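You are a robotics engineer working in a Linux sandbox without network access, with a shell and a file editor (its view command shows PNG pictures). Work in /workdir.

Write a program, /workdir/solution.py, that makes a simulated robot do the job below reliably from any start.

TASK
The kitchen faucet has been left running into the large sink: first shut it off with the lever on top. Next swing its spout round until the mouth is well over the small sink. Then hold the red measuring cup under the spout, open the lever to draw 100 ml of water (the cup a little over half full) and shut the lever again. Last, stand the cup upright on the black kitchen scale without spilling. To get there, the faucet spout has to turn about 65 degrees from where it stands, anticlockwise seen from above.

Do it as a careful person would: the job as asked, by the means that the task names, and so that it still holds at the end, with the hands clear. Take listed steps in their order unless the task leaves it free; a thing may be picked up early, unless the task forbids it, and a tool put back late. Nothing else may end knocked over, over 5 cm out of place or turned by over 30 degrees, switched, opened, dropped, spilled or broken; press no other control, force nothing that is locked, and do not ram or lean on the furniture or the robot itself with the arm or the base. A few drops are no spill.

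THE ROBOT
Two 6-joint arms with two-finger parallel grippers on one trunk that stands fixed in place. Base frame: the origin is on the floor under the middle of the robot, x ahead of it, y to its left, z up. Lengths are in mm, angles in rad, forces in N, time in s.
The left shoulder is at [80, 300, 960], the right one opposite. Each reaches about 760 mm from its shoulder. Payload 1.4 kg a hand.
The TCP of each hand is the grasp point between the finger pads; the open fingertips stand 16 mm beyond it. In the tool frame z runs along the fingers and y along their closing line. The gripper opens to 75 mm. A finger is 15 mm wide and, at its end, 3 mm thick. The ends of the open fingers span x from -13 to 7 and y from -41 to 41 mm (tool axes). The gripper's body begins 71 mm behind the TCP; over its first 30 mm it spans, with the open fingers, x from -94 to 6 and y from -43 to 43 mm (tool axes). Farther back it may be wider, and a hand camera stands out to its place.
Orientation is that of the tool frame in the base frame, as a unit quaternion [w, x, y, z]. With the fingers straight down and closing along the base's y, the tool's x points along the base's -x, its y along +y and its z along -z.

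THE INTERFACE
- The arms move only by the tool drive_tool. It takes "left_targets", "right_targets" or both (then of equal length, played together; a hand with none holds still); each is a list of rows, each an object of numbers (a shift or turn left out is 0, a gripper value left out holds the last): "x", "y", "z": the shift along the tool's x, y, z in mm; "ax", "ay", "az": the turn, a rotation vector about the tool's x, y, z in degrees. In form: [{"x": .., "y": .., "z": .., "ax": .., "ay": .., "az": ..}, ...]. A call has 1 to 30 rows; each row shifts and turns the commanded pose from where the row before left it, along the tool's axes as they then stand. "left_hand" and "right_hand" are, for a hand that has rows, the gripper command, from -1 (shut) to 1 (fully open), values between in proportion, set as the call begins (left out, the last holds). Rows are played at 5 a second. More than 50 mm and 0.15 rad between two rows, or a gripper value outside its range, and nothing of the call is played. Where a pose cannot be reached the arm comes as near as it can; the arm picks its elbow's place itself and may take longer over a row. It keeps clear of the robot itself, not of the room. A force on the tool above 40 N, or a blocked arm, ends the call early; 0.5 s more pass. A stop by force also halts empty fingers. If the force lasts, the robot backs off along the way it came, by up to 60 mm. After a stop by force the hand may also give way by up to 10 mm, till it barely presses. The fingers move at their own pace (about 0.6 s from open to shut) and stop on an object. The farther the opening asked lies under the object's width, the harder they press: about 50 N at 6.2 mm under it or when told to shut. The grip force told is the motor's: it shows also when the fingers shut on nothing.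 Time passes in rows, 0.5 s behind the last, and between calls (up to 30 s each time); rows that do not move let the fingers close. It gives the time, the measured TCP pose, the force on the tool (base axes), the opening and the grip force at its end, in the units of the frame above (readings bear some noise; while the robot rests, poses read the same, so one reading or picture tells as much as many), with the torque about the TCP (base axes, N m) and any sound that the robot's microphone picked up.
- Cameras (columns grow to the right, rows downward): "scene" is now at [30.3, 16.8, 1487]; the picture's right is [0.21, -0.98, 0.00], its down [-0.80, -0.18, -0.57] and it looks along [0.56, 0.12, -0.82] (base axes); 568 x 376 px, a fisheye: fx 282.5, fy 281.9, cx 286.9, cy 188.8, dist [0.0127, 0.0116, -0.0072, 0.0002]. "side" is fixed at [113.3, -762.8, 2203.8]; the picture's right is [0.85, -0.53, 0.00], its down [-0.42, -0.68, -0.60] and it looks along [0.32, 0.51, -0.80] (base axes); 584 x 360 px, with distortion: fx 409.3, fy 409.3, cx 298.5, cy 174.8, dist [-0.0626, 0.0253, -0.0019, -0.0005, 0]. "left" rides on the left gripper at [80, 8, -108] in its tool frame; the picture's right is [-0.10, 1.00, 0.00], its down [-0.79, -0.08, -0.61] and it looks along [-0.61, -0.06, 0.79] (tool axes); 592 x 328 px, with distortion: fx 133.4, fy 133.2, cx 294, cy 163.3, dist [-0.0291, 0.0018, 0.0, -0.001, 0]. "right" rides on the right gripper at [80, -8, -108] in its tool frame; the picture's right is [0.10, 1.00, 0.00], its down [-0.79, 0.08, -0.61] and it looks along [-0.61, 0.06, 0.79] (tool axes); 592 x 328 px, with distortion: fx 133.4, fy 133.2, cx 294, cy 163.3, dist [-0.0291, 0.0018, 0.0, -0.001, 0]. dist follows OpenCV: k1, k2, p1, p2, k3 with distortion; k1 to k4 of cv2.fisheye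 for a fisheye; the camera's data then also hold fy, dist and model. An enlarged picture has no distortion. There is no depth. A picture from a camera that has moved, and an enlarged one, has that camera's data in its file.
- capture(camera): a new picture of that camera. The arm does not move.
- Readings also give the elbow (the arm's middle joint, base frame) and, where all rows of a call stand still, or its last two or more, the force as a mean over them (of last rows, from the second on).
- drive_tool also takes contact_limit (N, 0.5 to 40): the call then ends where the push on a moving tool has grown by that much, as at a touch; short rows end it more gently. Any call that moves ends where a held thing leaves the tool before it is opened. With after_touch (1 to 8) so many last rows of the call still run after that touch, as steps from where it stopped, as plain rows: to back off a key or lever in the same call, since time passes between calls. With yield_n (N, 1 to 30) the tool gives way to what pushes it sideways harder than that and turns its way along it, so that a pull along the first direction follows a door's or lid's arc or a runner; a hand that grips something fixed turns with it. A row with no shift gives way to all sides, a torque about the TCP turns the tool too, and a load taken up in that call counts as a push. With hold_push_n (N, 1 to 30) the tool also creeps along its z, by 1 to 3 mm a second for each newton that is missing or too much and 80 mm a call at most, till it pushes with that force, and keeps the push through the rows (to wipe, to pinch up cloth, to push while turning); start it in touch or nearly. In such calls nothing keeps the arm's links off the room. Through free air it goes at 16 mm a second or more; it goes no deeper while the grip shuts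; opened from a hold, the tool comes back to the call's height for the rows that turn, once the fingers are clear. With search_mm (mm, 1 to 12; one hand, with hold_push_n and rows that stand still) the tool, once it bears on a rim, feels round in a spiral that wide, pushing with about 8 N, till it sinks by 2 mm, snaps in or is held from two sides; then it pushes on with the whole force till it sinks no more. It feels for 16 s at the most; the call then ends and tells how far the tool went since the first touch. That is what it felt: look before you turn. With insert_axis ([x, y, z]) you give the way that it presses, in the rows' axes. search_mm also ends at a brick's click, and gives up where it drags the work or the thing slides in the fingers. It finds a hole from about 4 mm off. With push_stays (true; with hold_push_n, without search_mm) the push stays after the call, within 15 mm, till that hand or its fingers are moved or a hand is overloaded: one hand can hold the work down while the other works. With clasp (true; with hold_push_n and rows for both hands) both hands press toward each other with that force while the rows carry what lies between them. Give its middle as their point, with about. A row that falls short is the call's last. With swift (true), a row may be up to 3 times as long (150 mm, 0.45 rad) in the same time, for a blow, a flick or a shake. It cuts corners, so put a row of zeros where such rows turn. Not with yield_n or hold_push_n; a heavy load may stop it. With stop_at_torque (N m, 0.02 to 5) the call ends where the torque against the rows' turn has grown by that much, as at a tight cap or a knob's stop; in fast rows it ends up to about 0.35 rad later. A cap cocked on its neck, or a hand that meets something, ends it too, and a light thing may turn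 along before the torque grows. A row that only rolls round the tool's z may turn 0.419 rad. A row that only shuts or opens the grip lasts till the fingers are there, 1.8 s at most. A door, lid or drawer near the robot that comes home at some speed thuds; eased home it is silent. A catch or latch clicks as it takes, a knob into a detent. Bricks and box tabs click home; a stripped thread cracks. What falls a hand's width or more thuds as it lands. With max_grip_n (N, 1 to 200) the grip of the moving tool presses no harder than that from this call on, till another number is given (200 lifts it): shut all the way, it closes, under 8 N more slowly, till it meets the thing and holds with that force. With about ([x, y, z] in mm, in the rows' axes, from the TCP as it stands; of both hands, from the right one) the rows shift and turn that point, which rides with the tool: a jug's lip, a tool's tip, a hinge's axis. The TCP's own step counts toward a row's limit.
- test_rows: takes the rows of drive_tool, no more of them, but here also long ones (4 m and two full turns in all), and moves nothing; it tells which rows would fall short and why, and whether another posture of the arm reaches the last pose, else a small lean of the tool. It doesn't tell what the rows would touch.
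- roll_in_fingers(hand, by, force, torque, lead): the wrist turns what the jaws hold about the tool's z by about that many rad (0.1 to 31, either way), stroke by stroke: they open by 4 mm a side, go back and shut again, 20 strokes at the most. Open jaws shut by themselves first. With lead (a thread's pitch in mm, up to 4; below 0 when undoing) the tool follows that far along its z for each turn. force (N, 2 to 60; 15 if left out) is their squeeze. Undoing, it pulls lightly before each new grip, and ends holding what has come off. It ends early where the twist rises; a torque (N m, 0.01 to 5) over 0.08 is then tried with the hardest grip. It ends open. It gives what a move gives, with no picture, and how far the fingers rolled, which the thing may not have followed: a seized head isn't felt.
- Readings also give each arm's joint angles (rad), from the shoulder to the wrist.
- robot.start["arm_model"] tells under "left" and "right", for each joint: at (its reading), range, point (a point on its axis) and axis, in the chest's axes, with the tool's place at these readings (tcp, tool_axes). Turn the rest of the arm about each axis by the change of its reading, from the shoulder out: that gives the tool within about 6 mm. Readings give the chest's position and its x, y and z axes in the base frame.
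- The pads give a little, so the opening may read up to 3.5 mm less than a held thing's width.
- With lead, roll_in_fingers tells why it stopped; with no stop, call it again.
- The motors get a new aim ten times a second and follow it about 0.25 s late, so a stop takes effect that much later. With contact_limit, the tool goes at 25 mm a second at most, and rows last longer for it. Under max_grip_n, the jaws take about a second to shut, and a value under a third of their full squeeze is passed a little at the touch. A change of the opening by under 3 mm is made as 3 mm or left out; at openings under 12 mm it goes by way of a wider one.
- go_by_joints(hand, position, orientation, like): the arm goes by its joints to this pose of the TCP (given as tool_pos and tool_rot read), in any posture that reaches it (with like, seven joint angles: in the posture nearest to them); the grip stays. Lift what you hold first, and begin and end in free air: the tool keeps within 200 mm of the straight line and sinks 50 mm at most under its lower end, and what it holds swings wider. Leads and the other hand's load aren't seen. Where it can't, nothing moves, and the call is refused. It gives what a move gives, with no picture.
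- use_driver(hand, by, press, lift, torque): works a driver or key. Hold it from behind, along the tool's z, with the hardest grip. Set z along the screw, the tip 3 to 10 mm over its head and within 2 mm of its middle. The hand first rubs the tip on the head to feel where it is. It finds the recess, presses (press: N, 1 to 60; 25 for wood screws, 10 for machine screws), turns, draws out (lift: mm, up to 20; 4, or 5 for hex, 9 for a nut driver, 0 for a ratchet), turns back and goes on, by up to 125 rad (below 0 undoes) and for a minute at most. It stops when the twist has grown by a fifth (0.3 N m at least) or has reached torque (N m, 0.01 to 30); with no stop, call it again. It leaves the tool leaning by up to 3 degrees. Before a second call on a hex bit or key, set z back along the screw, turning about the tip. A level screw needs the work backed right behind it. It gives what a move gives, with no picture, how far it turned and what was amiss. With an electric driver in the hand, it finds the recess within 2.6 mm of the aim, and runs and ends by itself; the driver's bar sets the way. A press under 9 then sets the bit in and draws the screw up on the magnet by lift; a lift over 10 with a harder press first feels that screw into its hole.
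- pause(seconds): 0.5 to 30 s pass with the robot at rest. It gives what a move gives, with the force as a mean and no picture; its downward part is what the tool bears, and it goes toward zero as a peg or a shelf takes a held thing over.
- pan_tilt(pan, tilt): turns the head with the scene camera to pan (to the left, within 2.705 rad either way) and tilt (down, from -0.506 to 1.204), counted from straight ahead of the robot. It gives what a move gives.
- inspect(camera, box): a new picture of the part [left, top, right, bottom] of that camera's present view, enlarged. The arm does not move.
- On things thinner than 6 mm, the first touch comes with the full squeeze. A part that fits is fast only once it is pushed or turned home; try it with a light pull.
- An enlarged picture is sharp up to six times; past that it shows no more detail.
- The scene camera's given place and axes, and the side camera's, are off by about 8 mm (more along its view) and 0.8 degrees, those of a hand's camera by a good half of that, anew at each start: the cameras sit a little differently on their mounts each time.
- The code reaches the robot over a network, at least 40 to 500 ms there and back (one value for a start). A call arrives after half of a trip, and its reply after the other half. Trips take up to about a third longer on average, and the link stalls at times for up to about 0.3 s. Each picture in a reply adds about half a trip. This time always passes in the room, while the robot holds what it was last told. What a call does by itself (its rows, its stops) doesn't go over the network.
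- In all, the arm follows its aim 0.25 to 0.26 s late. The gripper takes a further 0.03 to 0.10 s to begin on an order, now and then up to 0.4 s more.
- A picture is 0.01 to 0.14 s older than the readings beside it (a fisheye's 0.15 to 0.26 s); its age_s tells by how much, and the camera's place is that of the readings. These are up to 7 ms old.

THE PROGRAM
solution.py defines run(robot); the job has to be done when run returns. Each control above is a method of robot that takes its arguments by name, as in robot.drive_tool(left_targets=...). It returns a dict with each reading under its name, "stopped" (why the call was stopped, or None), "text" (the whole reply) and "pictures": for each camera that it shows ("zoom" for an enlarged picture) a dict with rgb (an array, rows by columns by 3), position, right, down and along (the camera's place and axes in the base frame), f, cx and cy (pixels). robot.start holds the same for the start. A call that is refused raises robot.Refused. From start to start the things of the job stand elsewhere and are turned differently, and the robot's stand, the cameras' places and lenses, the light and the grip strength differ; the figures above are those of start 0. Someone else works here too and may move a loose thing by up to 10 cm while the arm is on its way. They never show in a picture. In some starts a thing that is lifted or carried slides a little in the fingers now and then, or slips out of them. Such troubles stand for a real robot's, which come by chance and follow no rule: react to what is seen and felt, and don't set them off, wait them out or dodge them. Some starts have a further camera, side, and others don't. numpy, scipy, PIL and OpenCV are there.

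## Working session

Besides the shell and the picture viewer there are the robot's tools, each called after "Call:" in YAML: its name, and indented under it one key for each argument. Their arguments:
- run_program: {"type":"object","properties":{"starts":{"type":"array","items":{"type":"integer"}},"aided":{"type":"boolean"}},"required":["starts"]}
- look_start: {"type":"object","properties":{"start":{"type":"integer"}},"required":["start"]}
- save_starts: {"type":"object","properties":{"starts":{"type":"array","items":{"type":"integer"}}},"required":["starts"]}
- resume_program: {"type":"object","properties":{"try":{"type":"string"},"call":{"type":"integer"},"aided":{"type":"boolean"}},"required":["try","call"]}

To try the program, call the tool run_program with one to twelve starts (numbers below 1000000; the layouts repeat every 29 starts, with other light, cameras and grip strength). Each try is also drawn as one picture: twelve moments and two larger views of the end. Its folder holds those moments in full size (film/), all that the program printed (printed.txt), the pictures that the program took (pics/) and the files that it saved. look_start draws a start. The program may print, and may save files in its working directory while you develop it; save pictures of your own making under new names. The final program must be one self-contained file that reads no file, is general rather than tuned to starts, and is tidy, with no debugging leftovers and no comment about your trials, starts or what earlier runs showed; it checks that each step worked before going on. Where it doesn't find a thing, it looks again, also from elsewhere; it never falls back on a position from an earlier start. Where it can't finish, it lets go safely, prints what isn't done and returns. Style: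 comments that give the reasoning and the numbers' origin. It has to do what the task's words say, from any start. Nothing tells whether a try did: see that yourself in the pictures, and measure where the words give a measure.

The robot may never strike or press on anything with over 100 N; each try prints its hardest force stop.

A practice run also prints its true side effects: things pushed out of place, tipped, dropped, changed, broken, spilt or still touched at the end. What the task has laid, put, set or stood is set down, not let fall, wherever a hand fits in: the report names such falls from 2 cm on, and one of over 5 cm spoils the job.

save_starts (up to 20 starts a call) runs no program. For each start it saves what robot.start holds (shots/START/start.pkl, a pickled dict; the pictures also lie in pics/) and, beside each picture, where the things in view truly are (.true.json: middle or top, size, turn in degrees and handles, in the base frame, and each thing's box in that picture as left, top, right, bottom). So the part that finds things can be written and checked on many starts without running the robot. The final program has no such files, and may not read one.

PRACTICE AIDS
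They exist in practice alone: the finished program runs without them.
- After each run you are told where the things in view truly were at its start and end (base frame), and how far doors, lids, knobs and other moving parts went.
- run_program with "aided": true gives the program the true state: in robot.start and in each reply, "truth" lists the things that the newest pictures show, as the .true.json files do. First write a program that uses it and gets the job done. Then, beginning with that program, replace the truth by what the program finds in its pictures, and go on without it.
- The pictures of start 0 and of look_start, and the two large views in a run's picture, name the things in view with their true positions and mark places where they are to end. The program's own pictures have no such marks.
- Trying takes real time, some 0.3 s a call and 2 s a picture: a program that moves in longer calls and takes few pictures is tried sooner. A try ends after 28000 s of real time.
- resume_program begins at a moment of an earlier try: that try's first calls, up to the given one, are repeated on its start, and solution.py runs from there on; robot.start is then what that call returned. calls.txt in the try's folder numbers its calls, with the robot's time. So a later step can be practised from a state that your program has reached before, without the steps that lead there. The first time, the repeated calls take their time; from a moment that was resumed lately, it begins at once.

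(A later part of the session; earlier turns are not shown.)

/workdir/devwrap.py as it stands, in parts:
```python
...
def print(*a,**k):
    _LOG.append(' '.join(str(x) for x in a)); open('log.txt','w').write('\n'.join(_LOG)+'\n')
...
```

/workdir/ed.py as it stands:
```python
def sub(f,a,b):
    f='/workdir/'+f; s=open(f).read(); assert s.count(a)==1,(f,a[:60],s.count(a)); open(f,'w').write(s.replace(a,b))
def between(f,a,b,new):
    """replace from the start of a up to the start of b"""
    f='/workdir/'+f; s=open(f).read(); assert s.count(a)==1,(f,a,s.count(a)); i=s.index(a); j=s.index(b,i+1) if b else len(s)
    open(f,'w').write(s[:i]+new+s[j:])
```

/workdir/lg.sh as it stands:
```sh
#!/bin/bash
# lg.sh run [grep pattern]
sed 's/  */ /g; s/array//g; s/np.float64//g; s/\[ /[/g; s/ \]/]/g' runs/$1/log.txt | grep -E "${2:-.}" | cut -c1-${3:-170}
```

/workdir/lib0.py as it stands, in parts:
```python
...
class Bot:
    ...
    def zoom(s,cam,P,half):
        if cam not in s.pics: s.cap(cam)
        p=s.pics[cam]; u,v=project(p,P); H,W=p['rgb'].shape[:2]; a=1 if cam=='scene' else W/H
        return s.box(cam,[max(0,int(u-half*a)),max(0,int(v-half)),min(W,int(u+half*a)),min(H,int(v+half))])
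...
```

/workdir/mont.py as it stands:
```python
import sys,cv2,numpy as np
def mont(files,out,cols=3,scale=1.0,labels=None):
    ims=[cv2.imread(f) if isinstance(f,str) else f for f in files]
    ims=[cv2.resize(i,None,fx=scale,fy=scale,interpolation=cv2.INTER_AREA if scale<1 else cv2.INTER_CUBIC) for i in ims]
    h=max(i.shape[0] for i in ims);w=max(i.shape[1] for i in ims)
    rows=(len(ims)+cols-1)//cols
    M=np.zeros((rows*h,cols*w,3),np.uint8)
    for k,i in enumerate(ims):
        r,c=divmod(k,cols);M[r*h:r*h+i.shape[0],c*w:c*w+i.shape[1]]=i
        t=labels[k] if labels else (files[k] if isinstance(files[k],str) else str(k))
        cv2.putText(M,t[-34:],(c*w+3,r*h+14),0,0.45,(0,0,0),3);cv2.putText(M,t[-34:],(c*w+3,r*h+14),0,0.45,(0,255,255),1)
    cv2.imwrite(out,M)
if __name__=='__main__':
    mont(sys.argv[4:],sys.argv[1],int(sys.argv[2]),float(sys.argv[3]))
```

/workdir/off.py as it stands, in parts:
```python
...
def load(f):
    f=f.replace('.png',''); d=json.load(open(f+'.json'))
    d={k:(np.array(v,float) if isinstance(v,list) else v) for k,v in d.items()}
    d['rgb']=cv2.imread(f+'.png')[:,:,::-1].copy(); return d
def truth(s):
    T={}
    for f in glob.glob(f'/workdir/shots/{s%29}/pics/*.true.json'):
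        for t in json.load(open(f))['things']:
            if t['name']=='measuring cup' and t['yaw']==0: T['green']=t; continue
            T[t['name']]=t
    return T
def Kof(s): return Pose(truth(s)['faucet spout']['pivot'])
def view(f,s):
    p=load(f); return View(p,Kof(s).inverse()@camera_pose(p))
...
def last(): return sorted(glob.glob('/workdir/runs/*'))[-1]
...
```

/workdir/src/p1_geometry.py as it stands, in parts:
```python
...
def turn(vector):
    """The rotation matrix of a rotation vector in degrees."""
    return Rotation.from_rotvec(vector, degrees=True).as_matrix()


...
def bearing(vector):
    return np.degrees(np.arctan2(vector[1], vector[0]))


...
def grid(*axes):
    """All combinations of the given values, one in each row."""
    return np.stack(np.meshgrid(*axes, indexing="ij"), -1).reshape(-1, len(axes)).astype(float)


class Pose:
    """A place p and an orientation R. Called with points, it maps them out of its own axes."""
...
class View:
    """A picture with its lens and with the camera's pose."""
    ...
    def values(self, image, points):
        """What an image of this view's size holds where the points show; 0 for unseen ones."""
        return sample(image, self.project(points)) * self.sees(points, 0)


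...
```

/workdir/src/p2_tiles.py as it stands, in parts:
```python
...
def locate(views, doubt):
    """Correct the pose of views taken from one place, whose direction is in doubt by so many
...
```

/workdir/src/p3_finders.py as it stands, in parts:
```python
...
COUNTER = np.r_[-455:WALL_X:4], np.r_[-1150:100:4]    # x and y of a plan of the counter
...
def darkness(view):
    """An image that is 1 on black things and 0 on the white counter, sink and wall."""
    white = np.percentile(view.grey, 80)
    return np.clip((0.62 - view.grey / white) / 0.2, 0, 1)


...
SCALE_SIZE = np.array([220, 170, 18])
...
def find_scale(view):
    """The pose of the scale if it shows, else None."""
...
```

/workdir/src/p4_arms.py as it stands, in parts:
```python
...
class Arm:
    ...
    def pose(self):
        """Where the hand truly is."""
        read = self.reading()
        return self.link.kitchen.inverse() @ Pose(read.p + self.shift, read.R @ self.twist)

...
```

Call:
run_program:
  starts: [5,20,24]
  aided: true

```text
start 5: the program ran to its end; ended at 195 s after 232 calls; force stops 0; side effects: none; picture: runs/017_start5/film.png
truly, at the start (base frame, mm): faucet lever middle [789.0, 250.0, 1071.0], turned to 20.0 degrees (shut 0.0, open 32.0); faucet spout middle [693.0, 291.0, 1029.0], turned to -22.0 degrees (shut -22.0, open 62.0); measuring cup middle [521.0, -224.0, 949.0], turned 143.0 degrees; kitchen scale pan top [655.0, -380.0, 928.0], turned -90.0 degrees; kitchen scale tare button middle [551.0, -435.0, 929.0], slid to -0.0 (shut 0.0, open 2.0); lime peel middle [435.0, -817.0, 923.0], turned 15.0 degrees; kitchen scale middle [637.0, -380.0, 919.0], turned -90.0 degrees; dessert plate middle [435.0, -850.0, 920.0], turned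 0.0 degrees; orange peel middle [409.0, -865.0, 923.0], turned 14.0 degrees
truly, at the end (base frame, mm): faucet lever middle [782.0, 250.0, 1064.0], turned to -0.0 degrees (shut 0.0, open 32.0); faucet spout middle [714.0, 176.0, 1029.0], turned to 42.6 degrees (shut -22.0, open 62.0); measuring cup middle [655.0, -382.0, 967.0], turned 135.0 degrees; kitchen scale pan top [655.0, -380.0, 928.0], turned -90.0 degrees; kitchen scale tare button middle [551.0, -435.0, 929.0], slid to -0.0 (shut 0.0, open 2.0); kitchen scale middle [637.0, -380.0, 919.0], turned -90.0 degrees; sponge middle [785.0, 610.0, 925.0]; lime peel middle [435.0, -817.0, 923.0], turned 15.0 degrees
truly, parts that move: faucet lever turns from 0 (shut) to 32 (open) degrees: 20 at the start, -0 to 20 on the way, -0 at the end; faucet spout turns from -22 (shut) to 62 (open) degrees: -22 at the start, -22 to 42.6 on the way, 42.6 at the end; kitchen scale tare button slides from 0 (shut) to 2 (open) mm: -0 at the start, -0 to -0 on the way, -0 at the end; blind vane seventeen turns from 0 (shut) to 70 (open) degrees: 0 at the start, 0 to 0 on the way, 0 at the end; blind vane eighteen turns from 0 (shut) to 70 (open) degrees: 0 at the start, 0 to 0 on the way, 0 at the end; blind vane sixteen turns from 0 (shut) to 70 (open) degrees: 0 at the start, 0 to 0 on the way, 0 at the end; sponge drawer slides from 0 (shut) to 390 (open) mm: 0 at the start, 0 to 0 on the way, 0 at the end; disposal switch turns from 0 (shut) to 36 (open) degrees: -0 at the start, -0 to -0 on the way, -0 at the end
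OPEN 8.2 for 1.70; the cup holds 81 ml 11; OPEN 6.5 for 1.00; the cup holds 102 ml 2; calls 232 195.2

start 20: the program ran to its end; ended at 219 s after 236 calls; force stops 0; side effects: none; picture: runs/017_start20/film.png
truly, at the start (base frame, mm): faucet lever middle [839.0, 250.0, 1071.0], turned to 20.0 degrees (shut 0.0, open 32.0); faucet spout middle [743.0, 291.0, 1029.0], turned to -22.0 degrees (shut -22.0, open 62.0); measuring cup middle [726.0, -234.0, 949.0], turned 106.0 degrees; kitchen scale pan top [680.0, -380.0, 928.0], turned -90.0 degrees; kitchen scale tare button middle [576.0, -435.0, 929.0], slid to -0.0 (shut 0.0, open 2.0); kitchen scale middle [662.0, -380.0, 919.0], turned -90.0 degrees; sponge drawer middle [592.0, -415.0, 675.0], slid to 0.0 (shut 0.0, open 390.0)
truly, at the end (base frame, mm): faucet lever middle [832.0, 250.0, 1064.0], turned to 0.0 degrees (shut 0.0, open 32.0); faucet spout middle [764.0, 177.0, 1029.0], turned to 42.0 degrees (shut -22.0, open 62.0); measuring cup middle [680.0, -382.0, 967.0], turned 99.0 degrees; kitchen scale pan top [680.0, -380.0, 928.0], turned -90.0 degrees; kitchen scale tare button middle [576.0, -435.0, 929.0], slid to -0.0 (shut 0.0, open 2.0); sponge middle [835.0, 610.0, 925.0]; kitchen scale middle [662.0, -380.0, 919.0], turned -90.0 degrees
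truly, parts that move: faucet lever turns from 0 (shut) to 32 (open) degrees: 20 at the start, -0 to 20 on the way, 0 at the end; faucet spout turns from -22 (shut) to 62 (open) degrees: -22 at the start, -22 to 42 on the way, 42 at the end; kitchen scale tare button slides from 0 (shut) to 2 (open) mm: -0 at the start, -0 to -0 on the way, -0 at the end; sponge drawer slides from 0 (shut) to 390 (open) mm: 0 at the start, 0 to 0 on the way, 0 at the end; blind vane seventeen turns from 0 (shut) to 70 (open) degrees: 0 at the start, 0 to 0 on the way, 0 at the end; blind vane eighteen turns from 0 (shut) to 70 (open) degrees: 0 at the start, 0 to 0 on the way, 0 at the end; blind vane sixteen turns from 0 (shut) to 70 (open) degrees: 0 at the start, 0 to 0 on the way, 0 at the end; disposal switch turns from 0 (shut) to 36 (open) degrees: -0 at the start, -0 to -0 on the way, -0 at the end
OPEN 6.0 for 1.80; the cup holds 58 ml 11; OPEN 6.6 for 1.20; the cup holds 82 ml 8; OPEN 5.8 for 1.00; the cup holds 98 ml 6; calls 236 218.9

start 24: the program ran to its end; ended at 252 s after 241 calls; force stops 0; side effects: none; picture: runs/017_start24/film.png
truly, at the start (base frame, mm): faucet lever middle [739.0, 0.0, 1071.0], turned to 20.0 degrees (shut 0.0, open 32.0); faucet spout middle [643.0, 41.0, 1029.0], turned to -22.0 degrees (shut -22.0, open 62.0); measuring cup middle [394.0, -547.0, 949.0], turned 29.0 degrees; kitchen scale pan top [583.0, -630.0, 928.0], turned -90.0 degrees; sponge middle [735.0, 360.0, 925.0]; sink stopper middle [755.0, -300.0, 924.0], turned 0.0 degrees; kitchen scale middle [565.0, -630.0, 919.0], turned -90.0 degrees; kitchen scale tare button middle [479.0, -685.0, 929.0], slid to -0.0 (shut 0.0, open 2.0); measuring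 cup middle [765.0, -500.0, 949.0], turned 0.0 degrees; sponge drawer middle [492.0, -665.0, 675.0], slid to 0.0 (shut 0.0, open 390.0)
truly, at the end (base frame, mm): faucet lever middle [733.0, 0.0, 1065.0], turned to 0.8 degrees (shut 0.0, open 32.0); faucet spout middle [666.0, -76.0, 1029.0], turned to 43.7 degrees (shut -22.0, open 62.0); measuring cup middle [582.0, -633.0, 967.0], turned 38.0 degrees; kitchen scale pan top [583.0, -630.0, 928.0], turned -90.0 degrees; kitchen scale tare button middle [479.0, -685.0, 929.0], slid to -0.0 (shut 0.0, open 2.0); kitchen scale middle [565.0, -630.0, 919.0], turned -90.0 degrees; sponge middle [735.0, 360.0, 925.0]
truly, parts that move: faucet lever turns from 0 (shut) to 32 (open) degrees: 20 at the start, -0 to 20 on the way, 0.8 at the end; faucet spout turns from -22 (shut) to 62 (open) degrees: -22 at the start, -22 to 43.7 on the way, 43.7 at the end; kitchen scale tare button slides from 0 (shut) to 2 (open) mm: -0 at the start, -0 to -0 on the way, -0 at the end; sponge drawer slides from 0 (shut) to 390 (open) mm: 0 at the start, 0 to 0 on the way, 0 at the end; blind vane seventeen turns from 0 (shut) to 70 (open) degrees: 0 at the start, 0 to 0 on the way, 0 at the end; blind vane eighteen turns from 0 (shut) to 70 (open) degrees: 0 at the start, 0 to 0 on the way, 0 at the end; blind vane sixteen turns from 0 (shut) to 70 (open) degrees: 0 at the start, 0 to 0 on the way, 0 at the end; disposal switch turns from 0 (shut) to 36 (open) degrees: -0 at the start, -0 to -0 on the way, -0 at the end
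OPEN 7.1 for 1.90; the cup holds 61 ml 11; OPEN 7.6 for 1.10; the cup holds 95 ml 6; OPEN 7.5 for 1.10; the cup holds 129 ml 1; calls 241 251.4
```

```bash
cd /workdir && cat > lv.sh <<'E'
#!/bin/bash
./lg.sh $1 "LH|drive to|lever seen|OPEN|grip left|!!" 100 | awk '{$1=""; print}' | sed 's/ drive to/>/; s/true/t/; s/lever seen/SEEN/; s/ lead /,/; s/ bend /,b/; s/-0.0/0/g' | uniq | tr '\n' ';' | sed 's/; */; /g'; echo; echo
E
chmod +x lv.sh; for s in 5 20 24; do ./lv.sh 017_start$s; done; cat > disp.py <<'E'
# crop the scale's display from the last zoom of each run given
import sys,glob,cv2,numpy as np
ims=[]
for r in sys.argv[1:]:
    f=sorted(glob.glob(r+'/pics/*zoom.png'))[-1]; im=cv2.resize(cv2.imread(f),(230,230),interpolation=cv2.INTER_AREA)
    cv2.putText(im,r.split('start')[-1],(3,14),0,.5,(0,0,255),2); ims.append(im)
n=min(6,len(ims))
while len(ims)%n: ims.append(ims[0]*0)
cv2.imwrite('v/a.png',np.vstack([np.hstack(ims[i:i+n]) for i in range(0,len(ims),n)]))
E
python3 disp.py runs/017*
```

```text
 SEEN 20.5 t 20.0; grip left -1 16.2; LH 20.5; > 1.5 t 3.7 F 10.4,0.0 0.0,b70; LH 4.4; > 1.5 t 1.6 F 8.3,0.0 2.5,b72; LH 2.3; > 1.5 t 0.5 F 9.7,0.0 3.3,b72; LH 1.2; > 0.8 t 0.5 F 10.0,0.0 3.0,b72; > 0.0 t 0 F 18.5,0.0 3.0,b72; > -0.8 t 0 F 15.2,0.0 3.0,b72; > -1.5 t 0 F 13.8,0.0 3.0,b73; > -2.2 t 0 F 21.9,0.0 3.0,b73; grip left 0.3 49.1; SEEN -0.25 t 0.0; grip left -1 16.2; LH 0.0; > 3.0 t 0.5 F -12.2,0.0 0.0,b72; LH 0.5; > 3.0 t 2.7 F -15.5,2.5 0.0,b70; LH 2.6; > 1.5 t 2.2 F 1.1,2.9 0.0,b71; LH 2.0; > 0.8 t 1.6 F 5.9,2.9 0.5,b72; > 0.0 t 1.3 F 3.7,2.9 0.5,b72; > -0.8 t 0.7 F 4.1,2.9 0.5,b73; > -1.5 t 0.7 F 7.1,2.9 0.5,b73; > -2.2 t 0.4 F 8.5,2.9 0.5,b73; > 7.0 t 8.2 F -12.4,2.9 0.5,b67; > -0.5 t 3.1 F 10.9,2.9 0.5,b72; 8.2 for 1.70; LH 3.1; > 1.5 t 3.0 F 2.1,2.9 0.5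,b72; LH 2.9; > 1.5 t 2.9 F 13.2,2.9 1.8,b72; LH 2.7; > 1.5 t 2.6 F 13.1,2.9 3.1,b72; LH 2.5; > 1.5 t 1.7 F 12.5,2.9 4.1,b73; LH 1.6; > 0.8 t 0.4 F 17.9,2.9 4.1,b73; > 0.0 t 0 F 16.3,2.9 4.1,b73; > -0.8 t 0 F 17.6,2.9 4.1,b73; > -1.5 t 0 F 19.3,2.9 4.1,b73; > 7.0 t 6.5 F -15.4,2.9 4.1,b68; > -0.5 t 0 F 13.9,2.9 4.1,b73; 6.5 for 1.00; LH 0; LH 0.0; > -1.2 t 0 F 19.5,2.9 4.1,b73; grip left 0.3 49.1; SEEN 0.5 t 0; 

 SEEN 21.0 t 20.0; grip left -1 16.2; LH 21.0; > 1.5 t 2.8 F 10.6,0.0 0.0,b46; LH 4.7; > 1.5 t 0 F 17.6,0.0 2.5,b48; LH 2.0; > 0.8 t 0 F 20.6,0.0 3.0,b49; grip left 0.3 48.2; SEEN 0.5 t 0.0; grip left -1 16.2; LH 0.0; > 3.0 t 1.9 F -17.5,0.0 0.0,b46; LH 1.9; > 3.0 t 3.5 F -10.5,1.1 0.0,b45; LH 3.4; > 1.5 t 3.2 F 5.6,0.7 0.0,b46; LH 3.1; > 1.5 t 2.4 F 4.4,0.7 1.6,b48; LH 2.3; > 1.5 t 1.7 F 9.0,0.7 2.4,b48; LH 1.7; > 0.8 t 1.2 F 15.7,0.7 2.6,b49; > 0.0 t 0.7 F 14.7,0.7 2.6,b49; > -0.8 t 0 F 13.6,0.7 2.6,b50; > -1.5 t 0 F 15.9,0.7 2.6,b50; > -2.2 t 0 F 20.4,0.7 2.6,b50; > 7.0 t 6.0 F -13.7,0.7 2.6,b43; > -0.5 t 0.7 F 11.6,0.7 2.6,b50; 6.0 for 1.80; LH 0.6; > 7.0 t 6.6 F -14.9,0.7 2.6,b43; > -0.5 t 0.9 F 11.5,0.7 2.6,b49; 6.6 for 1.20; LH 0.9; > 7.0 t 5.8 F -20.1,0.7 2.6,b43; > -0.5 t 0.3 F 13.8,0.7 2.6,b50; 5.8 for 1.00; LH 0.4; LH 0.3; > -1.2 t 0 F 14.3,0.7 2.6,b50; > -2.0 t 0 F 20.0,0.7 2.6,b50; grip left 0.3 48.2; SEEN 1.0 t 0.0; 

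 SEEN 20.5 t 20.0; grip left -1 16.1; LH 20.5; > 1.5 t 3.9 F 13.3,0.0 0.0,b51; LH 5.1; > 1.5 t 2.2 F 12.6,0.0 2.5,b52; LH 3.6; > 1.5 t 0 F 13.0,0.0 4.6,b53; LH 1.5; > 0.8 t 0 F 14.2,0.0 4.6,b53; > 0.0 t 0 F 9.2,0.0 4.6,b53; > -0.8 t 0 F 16.4,0.0 4.6,b53; > -1.5 t 0 F 16.6,0.0 4.6,b54; > -2.2 t 0 F 17.3,0.0 4.6,b54; grip left 0.3 49.0; SEEN 0.75 t 0; grip left -1 16.4; LH 0.0; > 3.0 t 0.6 F -7.7,0.0 0.0,b52; LH 0.5; > 3.0 t 2.9 F -10.1,2.5 0.0,b50; LH 2.7; > 1.5 t 2.2 F 4.8,2.7 0.0,b52; LH 2.1; > 1.5 t 1.6 F 8.7,2.7 0.6,b52; LH 1.6; > 0.8 t 1.5 F 10.1,2.7 0.6,b52; > 0.0 t 0.4 F 4.9,2.7 0.6,b53; > -0.8 t 0.2 F 9.4,2.7 0.6,b53; > -1.5 t 0 F 9.3,2.7 0.6,b53; > -2.2 t 0 F 5.5,2.7 0.6,b54; > 7.0 t 7.1 F -9.9,2.7 0.6,b47; > -0.5 t 1.1 F 9.8,2.7 0.6,b53; 7.1 for 1.90; LH 0.5; > 7.0 t 7.6 F -10.3,2.7 0.6,b47; > -0.5 t 1.7 F 9.1,2.7 0.6,b53; 7.6 for 1.10; LH 1.1; > 7.0 t 7.5 F -14.5,2.7 0.6,b47; > -0.5 t 1.6 F 10.3,2.7 0.6,b53; 7.5 for 1.10; LH 1.1; LH 0.7; > -1.2 t 0.9 F 9.4,2.7 0.6,b53; > -2.0 t 0.8 F 10.0,2.7 0.6,b53; grip left 0.3 48.4; SEEN 1.25 t 0.8; 
```

View /workdir/v/a.png

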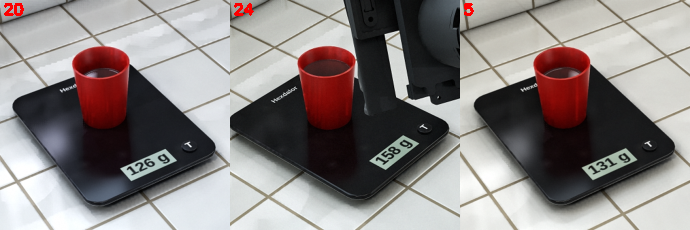

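```bash
cd /workdir
cat > t9.py <<'E'
from off import *
import pickle
out=[];ims=[]
for run,s in (('015_start15',15),('017_start5',5),('017_start20',20),('017_start24',24)):
    fs=[f for f in sorted(glob.glob(f'runs/{run}/pics/*_right.png')) if round(json.load(open(f[:-13]+'%03d_zoom.json'%(int(f[-13:-10])+1)))['f'])!=249 ] if 0 else []
    for f in sorted(glob.glob(f'runs/{run}/pics/*_right.png'))[-9:]:
        zf=f[:-13]+'%03d_zoom'%(int(f[-13:-10])+1)
        if round(json.load(open(zf+'.json'))['f'])<300: continue
        w=view(f,s); z=view(zf,s); z.pose=w.pose
        if not locate([w,z],7) or w.pose.p[1]>-450: continue
        fs.append(w); out.append((s,w.rgb,w.pose.p,w.pose.R,load(f)))
    for w in (fs[0],fs[-2],fs[-1]):
        ims.append(cv2.resize(w.rgb[:190,40:-40,::-1],None,fx=.88,fy=.88))
    print(run,[w.pose.p for w in fs])
pickle.dump(out,open('v/scaleviews.pkl','wb'))
cv2.imwrite('v/a.png',np.vstack([np.hstack(ims[i:i+3]) for i in range(0,12,3)]))
E
python3 t9.py
```

```text
Traceback (most recent call last):
  File "/workdir/t9.py", line 12, in <module>
    for w in (fs[0],fs[-2],fs[-1]):
              ~~^^^
IndexError: list index out of range
```

View /workdir/v/a.png

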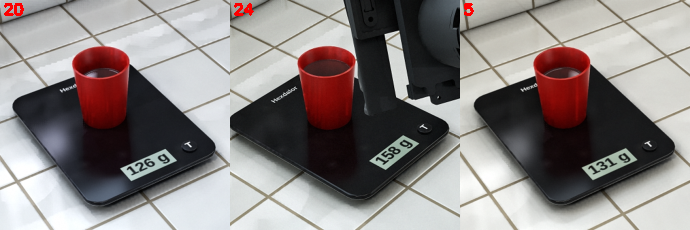

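```bash
cd /workdir && python3 - <<'E'
import glob,json
print([(f[-13:-10],round(json.load(open(f))['f']),round(json.load(open(f))['cy'])) for f in sorted(glob.glob('/workdir/runs/017_start5/pics/*zoom.json'))[-9:]])
E
sed -i "s/if round(json.load(open(zf+'.json'))\['f'\])<300: continue/if round(json.load(open(zf+'.json'))['cy'])<300: continue/" t9.py; python3 t9.py
```

```text
[('230', 249, 219), ('234', 425, 251), ('237', 249, 219), ('239', 246, 327), ('242', 249, 217), ('245', 246, 327), ('247', 249, 217), ('251', 246, 327), ('256', 1862, 276)]
015_start15 [array([-456.5, -566. ,  207.6]), array([-467.2, -684.1,  140.7]), array([-347.2, -699.6,   72.5]), array([-342.5, -701.5,   55.1])]
017_start5 [array([-377.1, -611.5,  133.8]), array([-266.6, -623.3,   71.4]), array([-264.8, -624.4,   52.4])]
017_start20 [array([-393. , -606.8,  150.5]), array([-290.6, -623.8,   83.3]), array([-288.3, -624.9,   64.8])]
017_start24 [array([-375.5, -506.9,  131.9]), array([-284.1, -569.5,   65.9]), array([-281.9, -573.1,   54. ])]
```

View /workdir/v/a.png

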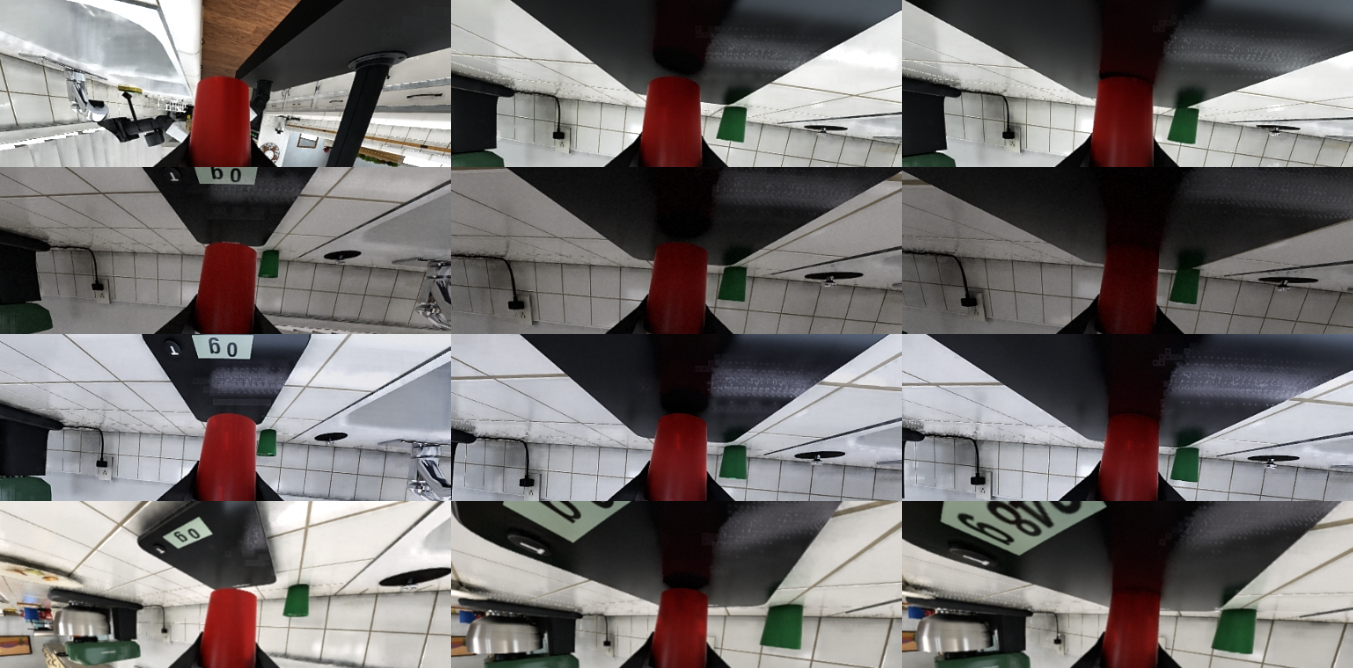

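```bash
cd /workdir && python3 - <<'E'
from ed import *
between('src/p3_finders.py','def find_scale(view):','def find_clutter','''def find_scale(view, last=None):
    """The pose of the scale if it shows, else None. Given where it was seen last, it is looked for
    only near there, and its far half is enough."""
    dark = darkness(view) - 0.5
    # A spot lies under the scale if it is dark both at the counter's and at the pan's height.
    spots = grid(*COUNTER, [0])
    plan = np.min([view.values(dark, spots + z * Z) for z in (2, 16)], 0)
    plan = plan.reshape(len(COUNTER[0]), -1).astype(np.float32)
    around = np.r_[-172:173:4]
    best, yaws, allowed = (0.55, None), np.r_[0:360:5], True    # a perfect match scores 1
    if last:
        best, yaws = (0.3, None), bearing(last.R[:, 0]) + np.r_[-30:31:5]
        allowed = np.linalg.norm(spots - last.p, axis=1) < 130
    for yaw in yaws:
        x, y, _ = (grid(around, around, [0]) @ turn(yaw * Z)).T
        outside = np.maximum(np.abs(x) - SCALE_SIZE[0] / 2, np.abs(y) - SCALE_SIZE[1] / 2)
        inner, outer = (outside > -30) & (outside <= 0), (outside > 0) & (outside < 20)
        display = (np.abs(x + 82) < 12) & (np.abs(y) < 28)
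        pattern = inner / inner.sum() - outer / outer.sum() - 0.1 * display / display.sum()
        scores = allowed * cv2.filter2D(plan, -1, pattern.reshape(len(around), -1),
                                        borderType=cv2.BORDER_CONSTANT).ravel()
        if scores.max() > best[0]:
            best = scores.max(), Pose(spots[scores.argmax()], turn(yaw * Z))
    find_scale.last = best[0]
    return best[1]


''')
E
cat > t9.py <<'E'
from off import *
for s,rgb,p,R,pic in pickle.load(open('v/scaleviews.pkl','rb'))[1:]:
    v=View(pic,Pose(p,R)); t=np.array(truth(s)['kitchen scale']['centre'])-Kof(s).p; t[2]=0
    o=[]
    for d in ([0,0,0],[70,70,0],[-100,0,0]):
        r=find_scale(v,Pose(t+d)); o.append('%s %s %.2f'%(r and (r.p-t)[:2],r and round(bearing(r.R[:,0])),find_scale.last))
    print(s,p,*o,sep=' | ')
E
python3 t9.py
```

```text
15 | [-467.2 -684.1  140.7] | [2. 0.] 0 0.63 | [2. 0.] 0 0.63 | [2. 0.] 0 0.63
15 | [-347.2 -699.6   72.5] | [6. 0.] 0 0.45 | [6. 0.] 0 0.45 | [6. 0.] 0 0.45
15 | [-342.5 -701.5   55.1] | [66. 12.] 10 0.36 | [66. 12.] 10 0.36 | [10.  4.] 0 0.33
5 | [-377.1 -611.5  133.8] | [3. 0.] 0 0.58 | [3. 0.] 0 0.58 | [3. 0.] 0 0.58
5 | [-266.6 -623.3   71.4] | [7. 0.] 0 0.45 | [7. 0.] 0 0.45 | [7. 0.] 0 0.45
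5 | [-264.8 -624.4   52.4] | [11.  4.] 0 0.36 | [11.  4.] 0 0.36 | [11.  4.] 0 0.36
20 | [-393.  -606.8  150.5] | [0. 0.] 0 0.57 | [0. 0.] 0 0.57 | [0. 0.] 0 0.57
20 | [-290.6 -623.8   83.3] | [4. 0.] 0 0.48 | [4. 0.] 0 0.48 | [4. 0.] 0 0.48
20 | [-288.3 -624.9   64.8] | [8. 0.] 0 0.43 | [8. 0.] 0 0.43 | [8. 0.] 0 0.43
24 | [-375.5 -506.9  131.9] | [1. 0.] 0 0.69 | [1. 0.] 0 0.69 | [1. 0.] 0 0.69
24 | [-284.1 -569.5   65.9] | [5. 0.] 0 0.49 | [5. 0.] 0 0.49 | [5. 0.] 0 0.49
24 | [-281.9 -573.1   54. ] | [ 1. -4.] 5 0.35 | [ 1. -4.] 5 0.35 | [ 1. -4.] 5 0.35
```

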